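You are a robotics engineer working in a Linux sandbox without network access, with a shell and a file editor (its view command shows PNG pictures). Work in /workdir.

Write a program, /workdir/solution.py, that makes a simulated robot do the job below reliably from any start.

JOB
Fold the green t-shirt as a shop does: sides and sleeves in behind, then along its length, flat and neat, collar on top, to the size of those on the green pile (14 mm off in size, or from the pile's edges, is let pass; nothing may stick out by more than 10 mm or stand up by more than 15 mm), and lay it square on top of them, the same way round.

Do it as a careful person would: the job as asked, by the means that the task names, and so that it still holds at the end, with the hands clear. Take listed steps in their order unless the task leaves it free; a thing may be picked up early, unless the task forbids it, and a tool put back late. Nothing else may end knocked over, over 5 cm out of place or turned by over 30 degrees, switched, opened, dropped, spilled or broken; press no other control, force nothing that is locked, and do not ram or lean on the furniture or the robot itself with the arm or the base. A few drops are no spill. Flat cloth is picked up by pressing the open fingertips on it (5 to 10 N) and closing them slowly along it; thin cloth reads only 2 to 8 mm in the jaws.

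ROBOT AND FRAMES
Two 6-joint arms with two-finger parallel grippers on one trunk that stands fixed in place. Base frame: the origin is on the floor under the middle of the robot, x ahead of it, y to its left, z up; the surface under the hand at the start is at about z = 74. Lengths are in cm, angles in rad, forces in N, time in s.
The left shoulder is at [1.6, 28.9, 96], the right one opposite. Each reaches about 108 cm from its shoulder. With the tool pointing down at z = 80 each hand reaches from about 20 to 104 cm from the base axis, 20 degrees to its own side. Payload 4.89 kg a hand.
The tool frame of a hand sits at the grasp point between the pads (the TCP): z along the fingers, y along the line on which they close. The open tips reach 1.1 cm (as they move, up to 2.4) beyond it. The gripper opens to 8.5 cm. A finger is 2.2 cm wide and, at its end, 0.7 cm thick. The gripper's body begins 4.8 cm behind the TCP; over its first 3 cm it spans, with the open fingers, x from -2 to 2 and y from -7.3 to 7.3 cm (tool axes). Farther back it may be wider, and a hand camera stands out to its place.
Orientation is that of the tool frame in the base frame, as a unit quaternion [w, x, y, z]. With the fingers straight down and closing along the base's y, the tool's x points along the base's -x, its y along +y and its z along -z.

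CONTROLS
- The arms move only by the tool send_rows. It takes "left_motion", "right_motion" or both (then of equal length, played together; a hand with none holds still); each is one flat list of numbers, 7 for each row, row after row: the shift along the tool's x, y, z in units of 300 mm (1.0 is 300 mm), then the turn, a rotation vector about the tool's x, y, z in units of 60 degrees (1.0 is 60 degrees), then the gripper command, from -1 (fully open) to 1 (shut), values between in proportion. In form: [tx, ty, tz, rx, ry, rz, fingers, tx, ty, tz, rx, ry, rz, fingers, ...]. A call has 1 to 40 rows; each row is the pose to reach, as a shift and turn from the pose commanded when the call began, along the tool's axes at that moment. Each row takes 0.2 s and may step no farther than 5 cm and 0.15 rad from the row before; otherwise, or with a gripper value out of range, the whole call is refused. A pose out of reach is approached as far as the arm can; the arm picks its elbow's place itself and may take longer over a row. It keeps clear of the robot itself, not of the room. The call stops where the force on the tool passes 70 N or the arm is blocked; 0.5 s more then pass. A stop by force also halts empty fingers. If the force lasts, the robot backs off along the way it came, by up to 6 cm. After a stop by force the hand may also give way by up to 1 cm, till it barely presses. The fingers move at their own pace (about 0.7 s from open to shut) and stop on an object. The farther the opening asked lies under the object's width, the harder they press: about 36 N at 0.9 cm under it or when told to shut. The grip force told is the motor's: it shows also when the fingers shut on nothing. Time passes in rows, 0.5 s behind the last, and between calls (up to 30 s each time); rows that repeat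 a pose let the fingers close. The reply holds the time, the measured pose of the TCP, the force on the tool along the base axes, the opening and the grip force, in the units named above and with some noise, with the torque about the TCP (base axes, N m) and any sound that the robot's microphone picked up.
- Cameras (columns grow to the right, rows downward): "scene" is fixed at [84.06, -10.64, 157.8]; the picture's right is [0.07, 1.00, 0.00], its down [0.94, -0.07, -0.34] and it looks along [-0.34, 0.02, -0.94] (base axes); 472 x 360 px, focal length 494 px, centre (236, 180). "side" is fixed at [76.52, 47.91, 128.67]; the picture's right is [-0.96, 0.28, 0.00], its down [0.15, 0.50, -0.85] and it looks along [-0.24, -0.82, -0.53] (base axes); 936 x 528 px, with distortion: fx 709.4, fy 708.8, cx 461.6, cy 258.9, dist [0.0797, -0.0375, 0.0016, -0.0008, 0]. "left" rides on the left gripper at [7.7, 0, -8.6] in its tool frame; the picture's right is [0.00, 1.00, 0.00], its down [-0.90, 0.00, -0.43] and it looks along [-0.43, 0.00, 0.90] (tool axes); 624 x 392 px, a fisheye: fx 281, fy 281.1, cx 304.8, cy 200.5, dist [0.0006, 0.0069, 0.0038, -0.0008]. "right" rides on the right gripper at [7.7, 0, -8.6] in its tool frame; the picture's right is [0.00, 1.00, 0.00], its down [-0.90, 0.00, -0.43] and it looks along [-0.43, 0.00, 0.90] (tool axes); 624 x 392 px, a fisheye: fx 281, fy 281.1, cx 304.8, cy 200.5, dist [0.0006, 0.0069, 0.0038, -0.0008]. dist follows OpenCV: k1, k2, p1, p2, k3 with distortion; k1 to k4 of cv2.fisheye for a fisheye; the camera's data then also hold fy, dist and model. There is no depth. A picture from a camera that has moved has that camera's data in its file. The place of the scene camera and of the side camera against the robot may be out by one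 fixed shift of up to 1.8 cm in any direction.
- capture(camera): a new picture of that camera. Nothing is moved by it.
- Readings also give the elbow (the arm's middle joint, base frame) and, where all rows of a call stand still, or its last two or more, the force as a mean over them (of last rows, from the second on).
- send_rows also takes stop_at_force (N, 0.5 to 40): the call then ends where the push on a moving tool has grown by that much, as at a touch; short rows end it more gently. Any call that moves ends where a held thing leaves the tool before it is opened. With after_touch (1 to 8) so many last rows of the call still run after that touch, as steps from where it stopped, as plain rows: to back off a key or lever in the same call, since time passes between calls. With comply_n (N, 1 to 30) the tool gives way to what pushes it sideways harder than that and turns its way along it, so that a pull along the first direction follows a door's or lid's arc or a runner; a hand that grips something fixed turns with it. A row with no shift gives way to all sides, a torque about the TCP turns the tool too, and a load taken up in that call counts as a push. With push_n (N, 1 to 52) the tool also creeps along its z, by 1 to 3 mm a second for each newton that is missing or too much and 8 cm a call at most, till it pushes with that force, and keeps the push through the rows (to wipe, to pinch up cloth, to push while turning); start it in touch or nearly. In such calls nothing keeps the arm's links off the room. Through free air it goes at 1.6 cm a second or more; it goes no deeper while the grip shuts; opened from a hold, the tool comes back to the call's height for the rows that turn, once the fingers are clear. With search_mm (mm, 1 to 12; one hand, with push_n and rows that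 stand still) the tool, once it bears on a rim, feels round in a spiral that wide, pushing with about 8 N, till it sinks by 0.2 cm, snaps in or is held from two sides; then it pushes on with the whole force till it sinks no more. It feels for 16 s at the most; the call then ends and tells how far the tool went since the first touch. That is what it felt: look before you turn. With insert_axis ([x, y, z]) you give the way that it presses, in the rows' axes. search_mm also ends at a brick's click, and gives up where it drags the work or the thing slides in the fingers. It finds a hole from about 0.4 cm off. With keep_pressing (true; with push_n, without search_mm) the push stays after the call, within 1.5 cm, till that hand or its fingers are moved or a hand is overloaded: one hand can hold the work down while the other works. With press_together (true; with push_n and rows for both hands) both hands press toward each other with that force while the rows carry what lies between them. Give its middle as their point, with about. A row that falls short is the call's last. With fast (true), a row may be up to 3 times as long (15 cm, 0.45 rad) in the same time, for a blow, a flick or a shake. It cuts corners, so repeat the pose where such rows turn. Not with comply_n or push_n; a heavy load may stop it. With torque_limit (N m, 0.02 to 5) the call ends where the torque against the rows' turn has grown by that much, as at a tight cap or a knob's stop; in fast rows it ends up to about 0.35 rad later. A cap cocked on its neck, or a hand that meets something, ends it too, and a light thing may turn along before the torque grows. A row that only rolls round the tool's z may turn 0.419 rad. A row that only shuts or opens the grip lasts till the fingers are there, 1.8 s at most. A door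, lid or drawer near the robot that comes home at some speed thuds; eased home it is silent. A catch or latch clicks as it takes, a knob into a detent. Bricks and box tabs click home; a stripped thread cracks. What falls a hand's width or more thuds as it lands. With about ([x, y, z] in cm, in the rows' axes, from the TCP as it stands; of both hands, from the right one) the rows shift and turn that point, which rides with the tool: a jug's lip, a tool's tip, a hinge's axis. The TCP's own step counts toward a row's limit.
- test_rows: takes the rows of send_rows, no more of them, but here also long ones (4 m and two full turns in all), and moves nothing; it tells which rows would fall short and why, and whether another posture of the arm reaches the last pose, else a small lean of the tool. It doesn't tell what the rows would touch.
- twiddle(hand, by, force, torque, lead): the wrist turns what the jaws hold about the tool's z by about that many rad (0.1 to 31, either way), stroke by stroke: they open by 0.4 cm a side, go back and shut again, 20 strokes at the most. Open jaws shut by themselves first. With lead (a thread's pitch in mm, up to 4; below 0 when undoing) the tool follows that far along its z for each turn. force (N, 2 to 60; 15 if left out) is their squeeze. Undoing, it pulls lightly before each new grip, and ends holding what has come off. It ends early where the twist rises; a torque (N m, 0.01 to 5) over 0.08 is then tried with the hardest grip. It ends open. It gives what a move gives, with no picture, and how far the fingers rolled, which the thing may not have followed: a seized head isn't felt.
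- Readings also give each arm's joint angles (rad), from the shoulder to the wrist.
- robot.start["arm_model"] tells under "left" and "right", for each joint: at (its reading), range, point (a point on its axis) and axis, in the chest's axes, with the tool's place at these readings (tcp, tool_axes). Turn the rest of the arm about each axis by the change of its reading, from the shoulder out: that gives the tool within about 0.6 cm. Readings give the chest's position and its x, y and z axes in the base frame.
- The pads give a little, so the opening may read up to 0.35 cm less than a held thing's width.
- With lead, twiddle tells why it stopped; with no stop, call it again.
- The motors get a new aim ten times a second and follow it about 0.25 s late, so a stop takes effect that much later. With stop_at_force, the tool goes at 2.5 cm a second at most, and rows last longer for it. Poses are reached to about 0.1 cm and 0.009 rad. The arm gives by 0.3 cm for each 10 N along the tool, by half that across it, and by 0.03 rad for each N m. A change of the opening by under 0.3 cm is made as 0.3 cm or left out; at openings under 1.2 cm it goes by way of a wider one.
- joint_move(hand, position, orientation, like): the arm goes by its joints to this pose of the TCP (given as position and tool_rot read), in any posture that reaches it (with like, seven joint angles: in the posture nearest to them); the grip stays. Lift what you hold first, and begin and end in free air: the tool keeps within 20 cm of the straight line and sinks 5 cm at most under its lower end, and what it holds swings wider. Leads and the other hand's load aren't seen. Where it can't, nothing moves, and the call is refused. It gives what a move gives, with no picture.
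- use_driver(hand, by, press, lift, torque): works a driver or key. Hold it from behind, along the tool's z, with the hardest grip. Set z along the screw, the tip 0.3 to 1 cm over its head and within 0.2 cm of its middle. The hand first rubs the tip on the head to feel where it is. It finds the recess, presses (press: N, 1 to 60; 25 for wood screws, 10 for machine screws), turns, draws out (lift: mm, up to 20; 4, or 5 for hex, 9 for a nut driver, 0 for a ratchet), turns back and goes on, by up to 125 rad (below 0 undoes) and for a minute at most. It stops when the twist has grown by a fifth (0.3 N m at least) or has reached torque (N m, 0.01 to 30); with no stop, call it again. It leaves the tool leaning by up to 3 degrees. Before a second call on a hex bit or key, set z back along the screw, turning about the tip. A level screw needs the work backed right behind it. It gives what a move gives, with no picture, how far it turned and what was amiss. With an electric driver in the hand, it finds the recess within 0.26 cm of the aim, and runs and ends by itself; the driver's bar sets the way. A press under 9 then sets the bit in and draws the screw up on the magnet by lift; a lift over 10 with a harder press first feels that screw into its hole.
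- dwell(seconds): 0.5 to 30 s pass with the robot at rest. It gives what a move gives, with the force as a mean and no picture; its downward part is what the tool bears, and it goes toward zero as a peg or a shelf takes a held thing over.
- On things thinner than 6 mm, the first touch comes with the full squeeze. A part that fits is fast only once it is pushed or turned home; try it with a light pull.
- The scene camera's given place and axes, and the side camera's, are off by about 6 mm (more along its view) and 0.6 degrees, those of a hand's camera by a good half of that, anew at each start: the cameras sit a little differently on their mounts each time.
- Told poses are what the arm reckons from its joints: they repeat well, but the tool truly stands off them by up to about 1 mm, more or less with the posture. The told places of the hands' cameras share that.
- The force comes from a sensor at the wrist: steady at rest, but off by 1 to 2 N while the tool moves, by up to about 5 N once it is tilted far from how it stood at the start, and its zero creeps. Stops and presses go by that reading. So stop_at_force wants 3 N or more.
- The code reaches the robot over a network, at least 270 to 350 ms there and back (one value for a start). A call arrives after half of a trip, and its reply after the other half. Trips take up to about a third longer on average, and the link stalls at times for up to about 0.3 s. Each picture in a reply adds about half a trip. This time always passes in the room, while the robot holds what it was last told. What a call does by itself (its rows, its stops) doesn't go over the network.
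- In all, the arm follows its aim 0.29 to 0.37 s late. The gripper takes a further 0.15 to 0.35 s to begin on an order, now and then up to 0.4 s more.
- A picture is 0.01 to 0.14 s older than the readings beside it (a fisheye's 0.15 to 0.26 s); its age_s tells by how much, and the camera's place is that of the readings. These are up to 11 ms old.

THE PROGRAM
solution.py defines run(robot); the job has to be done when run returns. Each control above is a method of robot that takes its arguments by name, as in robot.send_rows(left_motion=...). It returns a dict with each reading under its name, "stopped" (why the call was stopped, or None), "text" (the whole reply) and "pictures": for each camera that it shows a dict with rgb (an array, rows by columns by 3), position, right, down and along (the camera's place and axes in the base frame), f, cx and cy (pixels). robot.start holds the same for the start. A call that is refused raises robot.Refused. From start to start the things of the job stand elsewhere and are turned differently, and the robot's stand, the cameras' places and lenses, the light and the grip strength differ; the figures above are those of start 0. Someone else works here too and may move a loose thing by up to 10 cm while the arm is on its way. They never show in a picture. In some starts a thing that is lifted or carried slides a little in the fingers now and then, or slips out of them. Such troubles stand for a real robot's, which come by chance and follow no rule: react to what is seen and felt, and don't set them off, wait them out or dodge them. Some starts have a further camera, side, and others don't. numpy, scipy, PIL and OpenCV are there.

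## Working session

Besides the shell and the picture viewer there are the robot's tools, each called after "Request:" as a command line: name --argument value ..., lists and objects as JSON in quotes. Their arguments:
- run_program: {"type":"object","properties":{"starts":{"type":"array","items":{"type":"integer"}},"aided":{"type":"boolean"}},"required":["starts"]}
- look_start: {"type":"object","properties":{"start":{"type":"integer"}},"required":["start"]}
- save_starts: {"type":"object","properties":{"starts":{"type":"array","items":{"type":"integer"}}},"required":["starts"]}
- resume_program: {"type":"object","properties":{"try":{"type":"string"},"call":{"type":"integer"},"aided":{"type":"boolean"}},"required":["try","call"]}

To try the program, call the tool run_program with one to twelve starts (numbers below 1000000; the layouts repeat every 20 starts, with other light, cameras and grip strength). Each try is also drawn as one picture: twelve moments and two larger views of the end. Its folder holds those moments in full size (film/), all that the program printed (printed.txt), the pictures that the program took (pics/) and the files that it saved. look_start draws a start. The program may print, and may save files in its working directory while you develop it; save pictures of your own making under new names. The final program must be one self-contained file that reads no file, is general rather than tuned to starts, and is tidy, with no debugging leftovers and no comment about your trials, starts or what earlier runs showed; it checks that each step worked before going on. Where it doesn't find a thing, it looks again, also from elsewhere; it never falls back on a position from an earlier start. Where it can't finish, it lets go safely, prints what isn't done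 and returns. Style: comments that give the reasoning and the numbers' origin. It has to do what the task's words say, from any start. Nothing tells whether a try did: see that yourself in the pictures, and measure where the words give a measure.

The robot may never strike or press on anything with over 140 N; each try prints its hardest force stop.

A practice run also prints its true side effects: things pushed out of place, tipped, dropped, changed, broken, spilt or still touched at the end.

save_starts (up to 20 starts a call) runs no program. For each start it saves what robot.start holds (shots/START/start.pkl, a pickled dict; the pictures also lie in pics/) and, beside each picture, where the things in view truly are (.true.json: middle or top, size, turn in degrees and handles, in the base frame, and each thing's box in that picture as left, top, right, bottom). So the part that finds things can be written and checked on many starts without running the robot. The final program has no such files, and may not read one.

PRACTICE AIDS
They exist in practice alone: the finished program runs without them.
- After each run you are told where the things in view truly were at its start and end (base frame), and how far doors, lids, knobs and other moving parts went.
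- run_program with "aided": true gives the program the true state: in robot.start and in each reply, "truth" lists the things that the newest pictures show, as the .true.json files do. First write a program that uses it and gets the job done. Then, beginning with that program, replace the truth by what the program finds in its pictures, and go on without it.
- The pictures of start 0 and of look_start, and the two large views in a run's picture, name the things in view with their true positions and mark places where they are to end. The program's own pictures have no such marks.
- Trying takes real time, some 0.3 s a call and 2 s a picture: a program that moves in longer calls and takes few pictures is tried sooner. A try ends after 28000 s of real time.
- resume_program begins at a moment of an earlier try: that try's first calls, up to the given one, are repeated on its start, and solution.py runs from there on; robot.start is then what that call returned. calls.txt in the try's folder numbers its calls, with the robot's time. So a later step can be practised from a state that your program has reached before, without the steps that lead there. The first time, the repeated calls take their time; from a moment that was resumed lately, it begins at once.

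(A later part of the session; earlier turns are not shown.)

```bash
cd /workdir; ls; wc -l main.py; cat dev/mk.sh; cat dev/fake.py
```

```text
__pycache__
core.py
dev
main.py
pics
runs
shots
solution.py
start0
960 main.py
#!/bin/bash
# mk.sh tail...: solution.py = main.py + dev tails
cd /workdir; cat main.py > solution.py; for t in "$@"; do cat dev/tail_$t.py >> solution.py; done
# a robot with a make-believe world: follows rows by IK, draws flat polygons; the steps are assumed to work
import sys,pickle,json,time,glob; sys.path.insert(0,'/workdir')
import solution as M, numpy as np, cv2
from solution import *
class Fake:
    class Refused(Exception): pass
    def __init__(s,start):
        s.start=pickle.load(open(f'/workdir/shots/{start}/start.pkl','rb'))
        T=sum((json.load(open(f))['things'] for f in sorted(glob.glob(f'/workdir/shots/{start}/pics/*.true.json'))),[])
        sh=[t for t in T if t['name']=='green t-shirt'][0]; oc=np.array(sh['own_corners']); o=(oc[0]+oc[1])/2; d=np.array(sh['neck'])-o
        p=max((t for t in T if t['name'].startswith('folded')),key=lambda t:t['centre'][2]); s.pile=Frame(*p['centre'][:2],np.radians(p['yaw']+90))
        du=[t for t in T if t['name']=='duster'][0]; s.duster=cv2.convexHull(np.array(du['corners']+du['own_corners'],np.float32)[:,:2].copy())[:,0]
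        s.shirt=(Frame(*o[:2],np.arctan2(d[1],d[0])),SHIRT,0.2,(24,0))
        s.M={h:ArmModel(s.start['arm_model'][h],np.array([0,0,96.])) for h in HANDS}
        s.q={h:s.M[h].home.copy() for h in HANDS}; s.pose={h:s.M[h].forward(s.q[h])[:2] for h in HANDS}; s.jaw={h:8.5 for h in HANDS}; s.t=0; s.worst=[99,99,99,0]; s.n=0
        s.cam=s.start['pictures']['right']; s.start.update(s.reply())
    def reply(s):
        r={'stopped':None,'text':'','time_s':s.t}
        for h in HANDS:
            p,R=s.pose[h]; x,y,z,w=Rotation.from_matrix(R).as_quat()
            q=list(s.q[h]); q.insert(2,0.)
            r.update({h+'_position':list(p-TIP*R[:,2]),h+'_tool_rot':[w,x,y,z],h+'_width':max(0.75,s.jaw[h]),h+'_wrist_force':[0,0,0],h+'_finger_force':0,h+'_joint angles':q})
        return r
    def send_rows(s,**k):
        rows={h:np.reshape(k[h+'_motion'],(-1,7)) for h in HANDS if h+'_motion' in k}; p0=dict(s.pose); s.n+=1
        for r in rows.values():
            assert 1<=len(r)<=40; r0=np.vstack([np.zeros(7),r]); assert np.linalg.norm(np.diff(r0[:,:3],axis=0),axis=1).max()*30<=5,'step'
            Q=Rotation.from_rotvec(r0[:,3:6]*np.pi/3); assert (Q[:-1].inv()*Q[1:]).magnitude().max()<=0.15,'turn'
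        for i in range(len(next(iter(rows.values())))):
            e=0
            for h,r in rows.items():
                p,R=p0[h]; R1=R@Rotation.from_rotvec(r[i,3:6]*np.pi/3).as_matrix(); p1=p-TIP*R[:,2]+R@r[i,:3]*30+TIP*R1[:,2]
                s.pose[h]=(p1,R1); s.jaw[h]=(1-r[i,6])*4.25; s.q[h],err=s.M[h].solve(p1,R1,s.q[h]); e=max(e,err)
            a,b=[s.M[h].balls(s.q[h],s.jaw[h]) for h in HANDS]; A=np.vstack([a,b]); big=A[A[:,3]>2]; far=A[A[:,0]>15]
            s.worst=[min(s.worst[0],(cdist(a[:,:3],b[:,:3])-a[:,3:]-b[:,3]).min()),min(s.worst[1],(big[:,2]-big[:,3]).min()-TABLE),min(s.worst[2],(far[:,1]-far[:,3]).min()),max(s.worst[3],e)]; s.t+=.2
            s.note(far,e)
        s.t+=0.9
        return s.reply()
    def note(s,far,e):
        f=sys._getframe(); names=[]
        while f: names.append(f.f_code.co_name); f=f.f_back
        nm=[n for n in names if n in ('lay_down','carry_to_pile','pat','stroke_collar','see_folded','survey','withdraw','see_shirt','turn_over','fold_side','fold_length','repick')]
        ext=s.pile.world(np.array([(a*8.9,b*8.15) for a in(1,-1) for b in(1,-1)]))[:,1].min()
        s.ext=ext; k=nm[0] if nm else '?'; s.out=getattr(s,'out',{}); s.out[k]=max(s.out.get(k,-99),ext-(far[:,1]-far[:,3]).min())
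    def capture(s,camera):
        if camera=='side': return {}
        p,R=s.pose[camera]; c=dict(s.cam); c['position']=p-TIP*R[:,2]+R@CAMERA
        for k,v in zip(CAMERA_AXES,([0,1,0],[-.903,0,-.43],[-.43,0,.903])): c[k]=R@v
        H,W=c['rgb'].shape[:2]; u,v=np.meshgrid(np.arange(W),np.arange(H)); x,y=(u-c['cx'])/c['f'],(v-c['cy'])/c['fy']; r=np.hypot(x,y)+1e-9; a=r
        for _ in range(4): a=r/np.polyval(list(c['dist'])[::-1]+[1],a**2)
        d=(np.sin(a)*x/r)[...,None]*c['right']+(np.sin(a)*y/r)[...,None]*c['down']+np.cos(a)[...,None]*c['along']
        im=np.zeros((H,W,3),np.uint8); im[:]=(205,180,140); sq=np.array([(2,2),(2,-2),(-2,-2),(-2,2)]); fr,poly,z,mark=s.shirt
        L=[(s.duster,1.5,(220,190,60)),(s.pile.world(FOLDED),3.2,(85,120,85)),(s.pile.world(sq+[-2.8,0]),3.2,(230,220,200)),(fr.world(poly),z,(85,120,85))]
        if mark: L.append((fr.world(sq+mark),z,(230,220,200)))
        for P,z,col in L:
            xy=c['position'][:2]+d[...,:2]*((TABLE+z-c['position'][2])/np.minimum(d[...,2:],-1e-3))
            m=np.zeros((2400,2400),np.uint8); cv2.fillPoly(m,[np.round((np.asarray(P)+[0,60])*20).astype(np.int32)],1); m=cv2.erode(m,np.ones((5,5)))
            im[cv2.remap(m,(xy[...,0]*20).astype(np.float32),((xy[...,1]+60)*20).astype(np.float32),cv2.INTER_NEAREST)>0]=col
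        c['rgb']=im; return {'pictures':{camera:c}}
def hook(name,after):
    f=getattr(M,name,None)
    if not f: return
    def g(arms,*a,**k):
        out=f(arms,*a,**k); after(arms.robot,out,*a); return out
    g.__name__=name; setattr(M,name,g)
PK=np.array([(-8.9,8),(6.6,8),(8.9,4.65),(7.5,0),(8.9,-4.65),(6.6,-8),(-8.9,-8)])
hook('turn_over',lambda r,o,sh,place,*a:setattr(r,'shirt',(place,SHIRT,0.2,None)))
hook('fold_side',lambda r,o,sh,side,*a:setattr(r,'shirt',(r.shirt[0],outline(1 if side>0 else 2),0.4,None)))
hook('fold_length',lambda r,o,*a:setattr(r,'shirt',(r.shirt[0].moved(6.5,0,np.pi),PK*[0.9,1],1.5,(-2.8,0))))
hook('stroke_collar',lambda r,o,*a:setattr(r,'shirt',(r.shirt[0],PK,*r.shirt[2:])))
hook('slide',lambda r,o,a,b:setattr(r,'shirt',(b,*r.shirt[1:])))
hook('lay_down',lambda r,o,c,fr,z:setattr(r,'shirt',(fr.moved(0.3,-0.3,0.02),PK,5.2,(-2.8,0))))
def one(i):
    import io,contextlib,traceback
    r=Fake(i); t=time.process_time(); o=io.StringIO()
    with contextlib.redirect_stdout(o):
        try: M.run(r)
        except Exception: print(traceback.format_exc()[-700:])
    L=o.getvalue().strip().split('\n'); L[-1]=' '.join('%s %.1f'%(k[:7],v) for k,v in r.out.items() if v+(-57-r.ext if r.ext>-52.05 else -67-r.ext)>-3.5)+' '+(L[-1] if not L[-1].startswith('  ') else '')
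    return '%d calls %d t %.0f cpu %.0f gap %.1f table %.1f ymin %.1f ik %.2f | '%(i,r.n,r.t,time.process_time()-t,*r.worst)+('\n'.join(L) if len(sys.argv)==2 or 'Error' in L[-1] or 'Trouble' in L[-1] else str({x for x in L if 'Broke' in x or 'moved' in x} or '')+L[-1])
if __name__=='__main__':
    import multiprocessing as mp
    for x in mp.Pool().imap(one,[int(a) for a in sys.argv[1:]] or range(20)): print(x,flush=True)
```

```bash
cd /workdir; sed -n 1,330p main.py
```

```text
"""Fold the green t-shirt as a shop does and lay it square on the pile.

The shirt lies face up, and the sides have to go behind. So the steps are:
  1. turn the shirt over by its shoulders,
  2. fold in each side with its sleeve,
  3. fold the collar end over the hem, which brings the front up again, and crease the folds,
  4. carry the packet by both sides, lay it on the pile and pat it flat,
  5. measure the result against the pile.
All places come from the hands' cameras, and a new look after each step decides on the next one.
Lengths are in cm; angles are in rad, except leans and rolls, which are in degrees.
"""
from collections import Counter
from contextlib import suppress

import cv2
import numpy as np
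from scipy import ndimage
from scipy.optimize import least_squares
from scipy.spatial import cKDTree
from scipy.spatial.distance import cdist
from scipy.spatial.transform import Rotation

HANDS = ("left", "right")
SIDE = {"left": 1, "right": -1}
UP = np.array([0.0, 0.0, 1.0])
DOWN = np.diag([-1.0, 1.0, -1.0])      # the tool's axes with the fingers down, closing along y
CAMERA = np.array([7.7, 0.0, -8.6])    # the hand camera's place in the tool frame
CAMERA_AXES = ("right", "down", "along")
TABLE = 74.05                          # height of the table top
TIP, OPEN_TIP = 2.38, 1.1              # the shut and the wide-open fingertips lie this far beyond the TCP
OPEN, AJAR = 8.5, 2.2                  # the jaws' full opening, and one that just frees a pinched edge
HELD = 0.12                            # cloth reads 0.2 or more in the shut jaws, nothing reads 0


def mirrored(half):
    return np.array(half + [(s, -t) for s, t in half[::-1]], float)


# The garments' measured outlines as (s, t): s runs toward the collar, t across to the left.
# The open shirt, from the hem: hem corner, armpit, the cuff's two ends, shoulder seam, collar, back of the neck.
SHIRT = mirrored([(0, 13.5), (20.6, 13.5), (19.2, 17.3), (26.3, 21.6), (31.9, 11.7), (34.4, 5.9), (35.7, 4.65),
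                  (34.7, 2.6), (34.35, 0.5)])
# A folded shirt of the pile, from its middle: round from the fold by the left side, the collar and the right side.
FOLDED = np.array([(-8.7, 1.5), (-8.2, 5.6), (-7.55, 6.6), (-5.5, 7.4), (-1, 7.85), (3.8, 7.85), (6.6, 7.3), (7.6, 5.5),
                   (8.45, 4.6), (7.95, 3.2), (7.6, 0.5), (7.7, -1.8), (8.3, -3.5), (7.6, -4.4), (7.5, -5.8), (7, -7.2),
                   (4.5, -7.9), (-0.8, -7.9), (-7, -7.2), (-8.05, -6.2), (-8.8, -2.8)])
LENGTH, WIDTH, PILE_TOP = 17.8, 16.3, 3.95    # the pile's size over all
SHIRT_LENGTH = 35.4                    # from the hem to the collar's tips, as the camera reads it
HALF_HEM, HALF_YOKE = 7.6, 8.1         # where the side folds lie: narrower at the hem, which is to lie hidden below
LOOSE, CREASED = 2.0, 1.3              # the height at which a packet is widest, before and after it is patted
MAY_STICK_OUT, MAY_BE_OFF = 1.0, 1.4   # the task's tolerances


class Trouble(Exception):
    """A move went wrong; the step may look again and have another go."""


class GiveUp(Exception):
    """The job cannot be finished."""


# ---------------------------------------------------------------- geometry

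def unit(angle):
    return np.array([np.cos(angle), np.sin(angle), 0.0])


def wrap(angle):
    return (angle + np.pi) % (2 * np.pi) - np.pi


def tip_over(toward, degrees):
    """The turn that leans an upright thing toward a level direction."""
    return Rotation.from_rotvec(np.cross(UP, toward) * np.radians(degrees)).as_matrix()


def tool(yaw, toward=UP, degrees=0.0):
    """Fingers down and closing square to the direction yaw, then the wrist leaned toward a level direction."""
    return tip_over(toward, degrees) @ Rotation.from_rotvec(yaw * UP).as_matrix() @ DOWN


class Frame:
    """Axes on the table: s along the direction yaw, t to its left, z up from the table top."""

    def __init__(self, x, y, yaw):
        self.origin, self.yaw = np.array([x, y, TABLE]), wrap(yaw)
        self.along, self.across = unit(yaw), unit(yaw + np.pi / 2)
        self.axes = np.array([self.along[:2], self.across[:2]])

    def __call__(self, s, t, z=0.0):
        return self.origin + s * self.along + t * self.across + z * UP

    def local(self, points):
        return (np.asarray(points)[..., :2] - self.origin[:2]) @ self.axes.T

    def world(self, st):
        return self.origin[:2] + np.asarray(st) @ self.axes

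    def moved(self, s, t, turn=0.0):
        return Frame(*self.world([s, t]), self.yaw + turn)

    def __repr__(self):
        return f"({self.origin[0]:.2f}, {self.origin[1]:.2f}, {np.degrees(self.yaw):.1f} deg)"


def dense(polygon, gap=0.1):
    sides = zip(polygon, np.roll(polygon, -1, 0))
    return np.vstack([np.linspace(p, q, int(np.linalg.norm(q - p) / gap) + 1, endpoint=False) for p, q in sides])


# ---------------------------------------------------------------- the arms

class ArmModel:
    """One arm's joints, and its links as chains of balls: the robot itself doesn't keep the two hands apart."""

    def __init__(self, model, chest):
        self.moving = [i for i, (low, high) in enumerate(model["range"]) if high > low]
        self.home, self.range, points, axes = (np.array(model[key], float)[self.moving] for key in ("at", "range", "point", "axis"))
        self.points, self.axes = points + chest, axes / np.linalg.norm(axes, axis=1)[:, None]
        self.rot = Rotation.from_matrix(np.array(model["tool_axes"]).T).as_matrix()
        self.tip = np.array(model["tcp"]) + chest + TIP * self.rot[:, 2]

    def forward(self, angles):
        """The fingertips' place, the tool's axes, and each joint's point and axis."""
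        rot, shift, points, axes = np.eye(3), np.zeros(3), [], []
        turns = Rotation.from_rotvec(self.axes * (angles - self.home)[:, None]).as_matrix()
        for point, axis, turn in zip(self.points, self.axes, turns):
            points.append(rot @ point + shift)
            axes.append(rot @ axis)
            shift, rot = rot @ (point - turn @ point) + shift, rot @ turn
        return rot @ self.tip + shift, rot @ self.rot, np.array(points), np.array(axes)

    def solve(self, tip, rot, angles):
        """The joint angles for a pose, by damped least squares, and the error left (a rad counts as 20 cm)."""
        for _ in range(40):
            now, now_rot, points, axes = self.forward(angles)
            error = np.r_[tip - now, 20 * Rotation.from_matrix(rot @ now_rot.T).as_rotvec()]
            if np.linalg.norm(error) < 0.05:
                break
            jacobian = np.vstack([np.cross(axes, now - points).T, 20 * axes.T])
            step = jacobian.T @ np.linalg.solve(jacobian @ jacobian.T + 0.5 * np.eye(6), error)
            angles = np.clip(angles + step * min(1, 0.25 / np.abs(step).max()), *self.range.T)
        return angles, np.linalg.norm(error)

    def balls(self, angles, jaw):
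        """Rows of x, y, z and radius. The sizes are those of the links, housings, gripper and camera, rounded up."""
        tip, rot, (_, shoulder, elbow, wrist1, wrist2, _), _ = self.forward(angles)

        def hand(x, y, back):
            return tip + rot @ [x, y, -back]

        def housing(p, q):
            return p + 1.8 * (p - q) / np.linalg.norm(p - q), q, 4.3

        links = [(shoulder, elbow + wrist2 - wrist1, 6.0), (elbow, wrist1, 4.3), housing(wrist1, wrist2),
                 housing(wrist2, hand(0, 0, 26.6)), (hand(0, 0, 28.4), hand(0, 0, 11), 4.3),
                 (hand(0, -4.2 - jaw / 8, 10), hand(0, 4.2 + jaw / 8, 10), 2.2), (hand(-3.5, 0, 15), hand(8, 0, 12.5), 2.2)]
        links += [(hand(0, side * (jaw / 2 + 0.4), 1.2), hand(0, side * (jaw / 2 + 2), 7), 1.2) for side in (-1, 1)]
        chains = [(np.linspace(p, q, int(np.linalg.norm(q - p) / (0.6 * r)) + 2), r) for p, q, r in links]
        return np.vstack([np.c_[chain, np.full(len(chain), r)] for chain, r in chains])


class Arms:
    """Moves given as poses (fingertips' place, tool axes, jaw opening) in the base frame.

    A way point is a dict of a pose for each hand that moves; under "rows" it may ask for a least number of rows.
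    """

    def __init__(self, robot):
        self.robot, self.reply = robot, robot.start
        chest = np.array(robot.start["chest position"])
        self.models = {h: ArmModel(robot.start["arm_model"][h], chest) for h in HANDS}
        self.pose = {h: (*self.measured(h), self.opening(h)) for h in HANDS}
        self.camera_error = {h: np.zeros(6) for h in HANDS}

    def measured(self, hand):
        w, x, y, z = self.reply[hand + "_tool_rot"]
        rot = Rotation.from_quat([x, y, z, w]).as_matrix()
        return np.array(self.reply[hand + "_position"]) + TIP * rot[:, 2], rot

    def opening(self, hand):
        return self.reply[hand + "_width"]

    def paths(self, ways, step):
        """Each hand's pose for every row: at most step cm and 0.14 rad apart, within the limits of send_rows."""
        now = {h: self.pose[h] for h in HANDS if h in ways[0]}
        paths = {h: [] for h in now}
        for way in ways:
            spin = {h: Rotation.from_matrix(now[h][1].T @ way[h][1]).as_rotvec() for h in now}
            rows = max(max(np.linalg.norm(way[h][0] - now[h][0]) / step, np.linalg.norm(spin[h]) / 0.14) for h in now)
            rows = max(int(np.ceil(rows - 1e-6)), way.get("rows", 1))
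            for h, (tip, rot, jaw) in now.items():
                paths[h] += [(tip + f * (way[h][0] - tip), rot @ Rotation.from_rotvec(f * spin[h]).as_matrix(),
                              jaw + f * (way[h][2] - jaw)) for f in np.arange(1, rows + 1) / rows]
                now[h] = paths[h][-1]
        return paths

    def rehearse(self, paths):
        """The least gap between the two arms along these paths, and the most by which a pose is out of reach."""
        angles = {h: np.array(self.reply[h + "_joint angles"])[self.models[h].moving] for h in HANDS}
        balls = {h: self.models[h].balls(angles[h], self.pose[h][2]) for h in HANDS}
        gap, miss = np.inf, 0.0
        for poses in zip(*paths.values()):
            for h, (tip, rot, jaw) in zip(paths, poses):
                angles[h], error = self.models[h].solve(tip, rot, angles[h])
                balls[h], miss = self.models[h].balls(angles[h], jaw), max(miss, error)
            a, b = balls.values()
            gap = min(gap, (cdist(a[:, :3], b[:, :3]) - a[:, 3:] - b[:, 3]).min())
        return gap, miss

    def reaches(self, hand, pose):
        """Whether an arm gets to a pose with its elbow still bent by 0.35 rad, which leaves it 1 cm of reach to spare."""
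        model = self.models[hand]
        angles = np.array(self.reply[hand + "_joint angles"])[model.moving]
        for tip, rot, _ in self.paths([{hand: pose}], 9)[hand]:
            angles, error = model.solve(tip, rot, angles)
        return error < 0.1 and abs(angles[2]) > 0.35

    def rows(self, hand, path):
        tip0, rot0, _ = self.pose[hand]
        rows = [np.r_[rot0.T @ (tip - tip0 - TIP * (rot - rot0)[:, 2]) / 30,
                      Rotation.from_matrix(rot0.T @ rot).as_rotvec() / (np.pi / 3),
                      np.clip(1 - 2 * jaw / OPEN, -1, 1)] for tip, rot, jaw in path]
        return np.ravel(rows).tolist()

    def move(self, *ways, step=4.5, **options):
        paths = self.paths(ways, step)
        gap, miss = self.rehearse(paths)
        if gap < 0.3 or miss > 0.5:
            raise Trouble("the arms would meet" if gap < 0.3 else "a pose is out of reach")
        for first in range(0, len(next(iter(paths.values()))), 40):
            self.send({h: path[first:first + 40] for h, path in paths.items()}, options)

    def send(self, paths, options, again=2):
        self.reply = self.robot.send_rows(**{h + "_motion": self.rows(h, path) for h, path in paths.items()}, **options)
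        pushing = "push_n" in options
        short = not pushing and any(np.linalg.norm(self.measured(h)[0] - path[-1][0]) > 1.5 for h, path in paths.items())
        failed = self.reply["stopped"] or (short and "an arm fell short of its pose")
        for h, path in paths.items():
            self.pose[h] = path[-1]
            if failed or pushing:
                # A pushing arm stands above the pose it is told, by 0.03 cm for each newton and a little more.
                tip, rot = self.measured(h)
                self.pose[h] = (tip - 0.05 * options.get("push_n", 0) * UP, rot, path[-1][2])
        if failed and "left the tool" in failed and again:
            # Open fingers that lift off cloth are stopped as if they had lost it. And where cloth has slipped from one
            # hand, the other still has to lay it down. So the path is finished, and the step checks the jaws afterward.
            reached = np.argmin(sum(np.linalg.norm([tip - self.pose[h][0] for tip, _, _ in paths[h]], axis=1) for h in paths))
            rest = self.paths([dict(zip(paths, poses)) for poses in list(zip(*paths.values()))[reached:]], 4.5)
            self.send({h: path[:40] for h, path in rest.items()}, options, again - 1)
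        elif failed:
            raise Trouble(failed)

    def travel(self, goals):
        """Through free air to these poses: together, or one hand after the other where that leaves more room."""
        now = {h: self.pose[h] for h in goals}
        plans = [[goals]] + [[{**now, h: goals[h]}, goals] for h in goals if len(goals) > 1]
        best, room = plans[0], -np.inf
        for plan in plans:
            gap = self.rehearse(self.paths(plan, 4.5))[0]
            if gap > room + 0.5:
                best, room = plan, gap
            if room > 4:
                break
        self.move(*best)

    def picture(self, hand):
        return corrected({**self.capture(hand), "jaw": self.opening(hand)}, self.camera_error[hand])

    def capture(self, hand):
        return self.robot.capture(camera=hand)["pictures"][hand]


def resting(hand):
    return np.array([48.0, 28.0 * SIDE[hand], TABLE + 28]), DOWN, OPEN


def fingertips(place, yaw, toward=UP, lean=0.0):
    """The pose that sets the wide-open fingertips on a place. Leaned, they touch with an edge, 1.1 cm off their middle."""
    rot = tool(yaw, toward, lean)
    return place - rot @ [-1.1 * np.sign(round(rot[2, 0], 3)), 0, OPEN_TIP - TIP], rot, OPEN


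def rest(arms):
    arms.travel({h: resting(h) for h in HANDS})


def withdraw(arms):
    """From wherever a step broke off: opens the jaws a little, lifts the hands out of the cloth and takes them back."""
    def raised(hand, by):
        tip, rot, jaw = arms.pose[hand]
        return np.r_[tip[:2], max(tip[2], min(tip[2] + by, TABLE + 20))], rot, max(jaw, AJAR)

    for by in (0, 12):
        with suppress(Trouble):
            arms.move({**{h: raised(h, by) for h in HANDS}, "rows": 4}, step=2.5)
    with suppress(Trouble):
        rest(arms)


def look_from(arms, eye, rot):
    """A picture by the right hand's camera from this place, with the left arm out of the way."""
    arms.travel({"left": resting("left"), "right": (eye - rot @ CAMERA + TIP * rot[:, 2], rot, OPEN)})
    arms.move({"right": arms.pose["right"], "rows": 2})    # a picture is up to 0.26 s old
    return arms.picture("right")


def look_wide(arms, place, height=45):
    """With the tool upright the camera sees from 14 degrees behind it to the fingertips, 38 degrees ahead."""
    return look_from(arms, np.array([place[0] - 0.25 * height, place[1], TABLE + height]), DOWN)


def look_down(arms, place, z):
    """Straight down on something z high. The wrist is to the camera's left, which keeps the arm off the wall."""
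    return look_from(arms, np.array([place[0], place[1], TABLE + z + 33]), tool(np.pi / 2, unit(np.pi / 2), 25.5))


# ---------------------------------------------------------------- seeing

def corrected(pic, error):
    """The picture with its camera shifted and turned by six numbers, taken along the camera's own axes."""
    axes = np.array([pic[key] for key in CAMERA_AXES])
    turned = Rotation.from_rotvec(error[3:]).as_matrix() @ axes
    return {**pic, "position": pic["position"] + error[:3] @ axes, **dict(zip(CAMERA_AXES, turned))}


def project(pic, points):
    """Where points appear in a hand's fisheye picture, and whether they are in view and clear of the fingers."""
    x, y, z = ((points - pic["position"]) @ pic[key] for key in CAMERA_AXES)
    r = np.hypot(x, y) + 1e-9
```

```bash
cd /workdir; sed -n 330,660p main.py
```

```text
    r = np.hypot(x, y) + 1e-9
    angle = np.arctan2(r, z)
    bent = angle * np.polyval(list(pic["dist"])[::-1] + [1], angle ** 2)
    u, v = pic["cx"] + pic["f"] * bent * x / r, pic["cy"] + pic["fy"] * bent * y / r
    rows, cols = pic["rgb"].shape[:2]
    seen = (angle < 1.02) & (u > 1) & (u < cols - 2) & (v > 1) & (v < rows - 2)    # the lens's circle ends at 1.05 rad
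    # Follow each ray to the fingers' front, middle and back; they widen from the tips toward the palm.
    tool_x, tool_z = -0.90 * y - 0.43 * z, -0.43 * y + 0.90 * z
    for face in (1.6, 0.0, -1.6):
        k = (face - CAMERA[0]) / np.minimum(tool_x, -1e-6)
        back = (OPEN_TIP if pic["jaw"] > 8 else TIP) + 0.5 - (CAMERA[2] + k * tool_z)
        out = np.abs(k * x) - pic["jaw"] / 2
        seen &= ~((back > 0) & ((out > -0.6) | (back > 4.5)) & (out < 1.8 + 0.7 * back))
    return u.astype(np.float32), v.astype(np.float32), seen


class TopView:
    """Pictures laid onto the level plane z above the table, each cell from the nearest camera, and sorted by colour."""

    def __init__(self, pics, middle, half, z, cell=0.1):
        self.middle, self.half, self.z, self.cell = middle, half, z, cell
        self.xy = np.stack(np.meshgrid(*(middle[i] + np.arange(-half[i], half[i], cell) for i in (0, 1)), indexing="ij"), -1)
        points = np.dstack([self.xy, np.full(self.xy.shape[:2], TABLE + z)])
        self.rgb, self.slant = np.zeros(points.shape, np.float32), np.full(points.shape[:2], np.inf)
        for pic in pics:
            u, v, seen = project(pic, points)
            slant = np.linalg.norm(self.xy - pic["position"][:2], axis=-1) / (pic["position"][2] - TABLE - z)
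            use = seen & (slant < self.slant)
            smooth = cv2.GaussianBlur(pic["rgb"].astype(np.float32), (0, 0), 0.7)
            self.rgb[use], self.slant[use] = cv2.remap(smooth, u, v, cv2.INTER_LINEAR)[use], slant[use]
        self.seen = np.isfinite(self.slant)
        # Colours are taken against the wood's, as the brightest part of the view, so light and colour cast drop out.
        # Then log(G/R) is 0.4 for the cloth; log(G/B) is about 0 for it, less for the robot and more for yellow things.
        logs = np.log(self.rgb + 4)
        wood = np.median(logs[self.seen & (logs[..., 0] >= np.percentile(logs[..., 0][self.seen], 65))], axis=0)
        red, green, blue = np.moveaxis(logs - wood, -1, 0)
        cloth = self.seen & (green - red > 0.18) & (green - blue > -0.25) & (green > -2.1)
        filled = ndimage.binary_fill_holes(ndimage.binary_opening(cloth, iterations=self.cells(0.2)))
        self.green = ndimage.binary_dilation(filled)    # blur with the brighter wood takes about a cell off the rim
        self.print = filled & ~cloth & (red > -0.4)
        self.table = self.seen & ~self.green & (np.abs(green - red) < 0.1) & (np.abs(red - blue) < 0.2) & (green > -1.0)

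    def cells(self, length):
        return max(1, round(length / self.cell))

    def area(self, mask):
        return mask.sum() * self.cell ** 2

    def within(self, frame, polygon, margin=0.0):
        """The cells in a polygon or up to margin outside it."""
        mask = np.zeros(self.seen.shape, np.uint8)
        cv2.fillPoly(mask, [np.round((frame.world(polygon) - self.xy[0, 0]) / self.cell).astype(np.int32)[:, ::-1].copy()], 1)
        return ndimage.distance_transform_edt(mask == 0) * self.cell <= margin

    def patch(self, place, barred=False):
        """The green patch that has most of itself within 10 cm of a place."""
        labels, _ = ndimage.label(self.green & ~np.asarray(barred))
        near = labels[(np.linalg.norm(self.xy - place[:2], axis=-1) < 10) & (labels > 0)]
        if len(near) * self.cell ** 2 < 20:
            raise Trouble("no cloth is seen where it was expected")
        return labels == np.bincount(near).argmax()

    def rim(self, mask):
        """Points along a patch's border where that is against the table, and not against the robot or the unseen."""
        border = (mask & ndimage.binary_dilation(~self.green)) | (~self.green & ndimage.binary_dilation(mask))
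        return self.xy[border & ndimage.binary_dilation(self.table, iterations=self.cells(0.8))
                       & ndimage.binary_erosion(self.seen, iterations=self.cells(0.4))]

    def match(self, mask, polygon):
        """The frame in which a polygon covers most of a mask and has least of it in a band of 2 cm around it."""
        grid, reach = 0.5, int((np.linalg.norm(polygon - polygon.mean(0), axis=1).max() + 3) / 0.5)
        small = cv2.resize(mask.astype(np.float32), None, fx=self.cell / grid, fy=self.cell / grid, interpolation=cv2.INTER_AREA)
        small, best = np.pad(small, reach), (-np.inf, None)
        for yaw in np.radians(np.arange(0, 360, 6)):
            corners = Frame(0, 0, yaw).world(polygon - polygon.mean(0)) / grid + reach
            shape = cv2.fillPoly(np.zeros((2 * reach + 1,) * 2, np.float32), [np.round(corners).astype(np.int32)[:, ::-1].copy()], 1)
            score = cv2.matchTemplate(small, 2 * shape - cv2.dilate(shape, np.ones((9, 9))), cv2.TM_CCORR)
            if score.max() > best[0]:
                place = self.xy[0, 0] + grid * np.array(np.unravel_index(score.argmax(), score.shape))
                best = score.max(), Frame(*place, yaw).moved(*-polygon.mean(0))
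        return best[1]


def gauge(polygon, cell=0.05):
    """A function that tells how far points lie outside a polygon; inside it is below zero."""
    low, high = polygon.min(0) - 6, polygon.max(0) + 6
    inside = np.zeros(((high - low) / cell).astype(int), np.uint8)
    cv2.fillPoly(inside, [np.round((polygon - low) / cell).astype(np.int32)[:, ::-1].copy()], 1)
    outward, inward = (cv2.distanceTransform(side, cv2.DIST_L2, cv2.DIST_MASK_PRECISE) for side in (1 - inside, inside))
    field = cv2.GaussianBlur((outward - inward).astype(float), (0, 0), 1.5) * cell
    return lambda st: ndimage.map_coordinates(field, ((st - low) / cell).T, order=1, mode="nearest")


def fit(rim, polygon, guess):
    """The frame that lays a polygon best on border points, and how far each point then lies from it."""
    gaps, rim = gauge(polygon), rim[::max(1, len(rim) // 800)]
    if len(rim) < 50:
        raise Trouble("too little of the cloth's edge is in view")
    best = least_squares(lambda p: gaps(Frame(*p).local(rim)), [*guess.origin[:2], guess.yaw],
                         loss="cauchy", f_scale=0.4, x_scale=[1, 1, 0.05], max_nfev=60)
    return Frame(*best.x), np.abs(best.fun)


def calibrate(arms, shirt, pics):
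    """Finds how the right hand's camera sits on its mount, which may put things out by 1 cm. Tells whether it could.

    Seen with the hand turned either way, the open shirt's outline seems to lie in different places unless that is right.
    """
    middle, gaps, rays = np.minimum(shirt(18, 0), (61, 4, TABLE)), gauge(SHIRT), []    # farther off is out of reach
    pics = pics + [look_from(arms, middle + 32 * UP - 9 * unit(yaw), tool(yaw)) for yaw in (-1.5, 1.5)]
    for pic in pics:
        view = TopView([pic], shirt(18, 0), (26, 28), 0.2, 0.125)
        rim = view.rim(view.green & view.within(shirt, SHIRT, 2))[::3]
        ray = np.c_[rim, np.full(len(rim), TABLE + 0.2)] - pic["position"]
        rays.append(ray[np.hypot(ray[:, 0], ray[:, 1]) < -0.9 * ray[:, 2]] @ np.array([pic[key] for key in CAMERA_AXES]).T)

    def misfit(p):
        parts = [p[:3], 50 * p[3:6]]    # the error is expected to be some 0.3 cm and 0.006 rad
        for pic, ray in zip(pics, rays):
            pic = corrected(pic, p[:6])
            ray = ray @ np.array([pic[key] for key in CAMERA_AXES])
            parts.append(gaps(Frame(*p[6:]).local(pic["position"] + ray * (TABLE + 0.2 - pic["position"][2]) / ray[:, 2:])))
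        return np.concatenate(parts)

    best = least_squares(misfit, [0] * 6 + [*shirt.origin[:2], shirt.yaw], loss="soft_l1", f_scale=0.3,
                         x_scale=[1, 1, 1, 0.02, 0.02, 0.02, 1, 1, 0.05], max_nfev=60)
    agreed = len(best.fun) > 600 and np.percentile(np.abs(best.fun), 85) < 0.4
    if agreed:
        arms.camera_error["right"] = best.x[:6]
    return agreed


class Cloth:
    """A green patch of a top view, measured in a frame."""

    def __init__(self, view, mask, frame):
        self.view, self.mask, self.frame = view, mask, frame
        self.st = frame.local(view.xy[mask])

    def reaches(self, axis, sign, low, high):
        """How far it reaches along s (axis 0) or t (axis 1), for each half centimetre from low to high of the other."""
        stripe = np.floor((self.st[:, 1 - axis] - low) / 0.5)
        ends = [(sign * self.st[stripe == i, axis]).max() for i in range(round((high - low) / 0.5)) if (stripe == i).any()]
        if not ends:
            raise Trouble("part of the shirt is not where it should be")
        return np.array(ends) + self.view.cell / 2

    def edge(self, axis, sign, low, high):
        return sign * np.median(self.reaches(axis, sign, low, high))

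    def collar_tips(self):
        return np.array([self.reaches(0, 1, low, low + 4.5).max() for low in (-7, 2.5)])

    def has_moved(self, pics, other_cloth=False):
        """Whether new pictures show table for cloth or, with no other cloth about, cloth for table.

        Only bands over 1.6 cm wide count: narrower ones come from the cloth's height, seen from another side.
        """
        old = self.view
        new = TopView(pics, old.middle, old.half, old.z, old.cell)
        changed = self.mask & ~old.print & new.table
        if not other_cloth:
            own, other = (ndimage.distance_transform_edt(~mask) * old.cell for mask in (self.mask, old.green & ~self.mask))
            changed |= old.table & new.green & (own < 3) & (other > 4)
        return old.area(ndimage.binary_opening(changed & (new.slant < 1.1), iterations=old.cells(0.8))) > 12


class Packet(Cloth):
    """A folded shirt: its frame stands in its middle, square to its two sides and its fold."""

    def __init__(self, view, mask, frame):
        for _ in range(3):
            Cloth.__init__(self, view, mask, frame)
            left, right, fold = self.reaches(1, 1, -6, 5), self.reaches(1, -1, -6, 5), self.reaches(0, -1, -6, 6)
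            slopes = [np.polyfit(0.5 * np.arange(len(ends)), ends, 1)[0] for ends in (left, -right, fold)]
            collar = np.mean(self.collar_tips())
            self.width, self.length = np.median(left) + np.median(right), collar + np.median(fold)
            frame = frame.moved((collar - np.median(fold)) / 2, (np.median(left) - np.median(right)) / 2, np.arctan(np.mean(slopes)))
        Cloth.__init__(self, view, mask, frame)


def collar_ahead(frame, marks):
    """A folded shirt is nearly square. Its print lies on the half toward the fold, which tells the collar end."""
    if not len(marks):
        raise Trouble("the print is not in view")
    return min((frame.moved(0, 0, k * np.pi / 2) for k in range(4)), key=lambda turned: turned.local(marks)[:, 0].mean())


def see_folded(arms, place, z):
    """A folded shirt from straight above, z being the height at which it is widest: the view, its patch, its rough frame."""
    for _ in range(3):
        view = TopView([look_down(arms, place, z)], place, (24, 24), z)
        mask = view.patch(place)
        eye, place = place, view.xy[mask].mean(0)
        if np.linalg.norm(place - eye[:2]) < 2:
            break
    yaw = np.radians(cv2.minAreaRect(view.xy[mask].astype(np.float32))[2])
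    return view, mask, collar_ahead(Frame(*place, yaw), view.xy[view.print & mask])


def see_packet(arms, guess, z):
    return Packet(*see_folded(arms, guess.origin, z))


def see_pile(arms, guess):
    view, mask, rough = see_folded(arms, guess.origin, PILE_TOP - 0.75)
    frame, gaps = fit(view.rim(mask), FOLDED, rough)
    if np.percentile(gaps, 90) > 1:
        raise Trouble("the pile's outline is not clear")
    return Cloth(view, mask, frame)


def find(see, arms, guess, *arguments):
    """Looks for a thing where it should be, then from two other places. Those lie to the left, away from the wall."""
    for shift in ((0, 0), (-8, 4), (6, 7)):
        try:
            return see(arms, Frame(*guess.origin[:2] + shift, guess.yaw), *arguments)
        except Trouble as trouble:
            reason = trouble
    raise GiveUp(f"after three looks, {reason}")


def survey(arms):
    """Finds the open shirt and the pile. Gives their frames and the places of all else that isn't bare table."""
    pics, found = [], None
    for places in ([(45, -12), (75, -12)], [(45, 10), (75, 10), (60, -25)], [(45, -5), (75, -5), (60, -25)]):
        pics = [look_wide(arms, place) for place in places] + ([] if found else pics)
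        view = TopView(pics, (60, -5), (42, 58), 0.3, 0.25)
        raised = TopView(pics, (60, -5), (42, 58), PILE_TOP - 1, 0.25)
        with suppress(Trouble):
            shirt = fit(view.rim(view.green), SHIRT, view.match(view.green, SHIRT))[0]
            pile = raised.match(raised.green & ~raised.within(shirt, SHIRT, 3), FOLDED)
            if view.green[view.within(shirt, SHIRT)].mean() > 0.85 and raised.green[raised.within(pile, FOLDED)].mean() > 0.85:
                others = ndimage.binary_opening(view.seen & ~view.table & ~view.green, iterations=view.cells(1))
                found = shirt, collar_ahead(pile, raised.xy[raised.print & raised.within(pile, FOLDED)]), view.xy[others]
                if calibrate(arms, shirt, pics):
                    break
    if not found:
        raise GiveUp("the open shirt and the pile were not both found")
    return found


def outline(sides_in):
    """The shirt's outline with none, the left or both of its sides folded in."""
    s, t = dense(SHIRT, 0.5).T
    half = np.interp(s, [2, 26], [HALF_HEM, HALF_YOKE])
    return np.c_[s, np.clip(t, -half if sides_in > 1 else None, half if sides_in else np.inf)]


class Shirt(Cloth):
    """The shirt before its last fold, in a frame that stands at the middle of its hem."""

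    def __init__(self, view, mask, guess):
        fits, rim = [], view.rim(mask)
        for sides_in in range(3):
            polygon = outline(sides_in)
            rough = view.match(mask, polygon)
            if sides_in == 2 and abs(wrap(rough.yaw - guess.yaw)) > np.pi / 2:    # a strip's two ends are much alike
                rough = rough.moved(SHIRT_LENGTH, 0, np.pi)
            frame = fit(rim, polygon, rough)[0]
            inside = view.within(frame, polygon) & view.seen
            fits.append(((inside & mask).sum() / (inside | mask).sum(), sides_in, frame))
        self.likeness, self.sides_in, frame = max(fits, key=lambda entry: entry[0])
        Cloth.__init__(self, view, mask, frame)
        self.face_up = view.area(view.print & mask) > 6    # the print has some 15 cm2
        self.hem, self.collar = self.edge(0, -1, -6, 6), np.mean(self.collar_tips())


def see_shirt(arms, guess, pile):
    middle = guess(18, 0)
    for _ in range(3):
        view = TopView([look_wide(arms, middle)], middle, (32, 34), 0.35, 0.125)
        # The pile is green too. From over the shirt its top seems to lie farther off than its foot, never nearer.
        shirt = Shirt(view, view.patch(middle, barred=view.within(pile, FOLDED, 1.0)), guess)
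        eye, middle = middle, shirt.frame(18, 0)
        if np.linalg.norm(middle - eye) < 3.5:
            break
    return shirt


# ---------------------------------------------------------------- handling cloth

def pinch(arms, cloth, grips, width, force=7, top=0.5):
    """Takes the cloth's edge. grips gives for each hand the place to hold, the way out over the edge and the tool's axes.

    The inner finger stands still on the place. The outer one starts beyond the edge and slides in along the table,
    so every layer is pushed up between the pads. top is the height from which the hand feels its way down.
    """
    def above(z):
        return {h: (place + out * width / 2 + z * UP, rot, width) for h, (place, out, rot) in grips.items()}

    arms.travel(above(top + 9))
    arms.move({**above(top + 9), "rows": 2})
    if cloth.has_moved([arms.picture(h) for h in grips]):
        raise Trouble("the shirt has been moved")
    arms.move(above(top + 0.2), step=3)
    arms.move({**above(top + 0.2), "rows": 7}, push_n=force)
    shut = {h: (arms.pose[h][0] - out * (width / 2 - 0.15), arms.pose[h][1], 0.0) for h, (_, out, _) in grips.items()}
    arms.move({**shut, "rows": 8}, {**shut, "rows": 2}, push_n=force)
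    check_held(arms, grips)


def check_held(arms, hands):
    if min(arms.opening(h) for h in hands) < HELD:
        raise Trouble("the cloth is not in the jaws")


def let_go(arms, ways_out):
    """Opens a little and draws each hand off its way, so that the pinched edge unrolls after it; then straightens up."""
    def off(out, up, keep_lean):
        poses = {}
        for h, way in ways_out.items():
            tip, rot, _ = held[h]
            lean = Rotation.align_vectors([-UP], [rot[:, 2]])[0].as_rotvec()
            poses[h] = (tip + out * way + up * UP, Rotation.from_rotvec((1 - keep_lean) * lean).as_matrix() @ rot, AJAR)
        return poses

    held = dict(arms.pose)
    opened = {**off(0, 0.4, 1), "rows": 2}    # twice over, as the fingers begin up to 0.4 s late
    arms.move(opened, opened, off(2.6, 3, 0.85), off(2.6, 10, 0.3), step=2.5)


def swing(arms, travels, inward, lean, end_height, fullness, tilts):
    """Carries held edges over a fold: each by its travel, along half an ellipse that is fullness as high as a circle.

    The wrists lean ahead toward the end, so the edge is laid down rather than curled back; tilts leans them aside too.
    """
    held, ways = dict(arms.pose), []
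    for f in np.arange(1, 9) / 8:
        late, way = max(0.0, (f - 0.3) / 0.7), {}
        for h, travel in travels.items():
```

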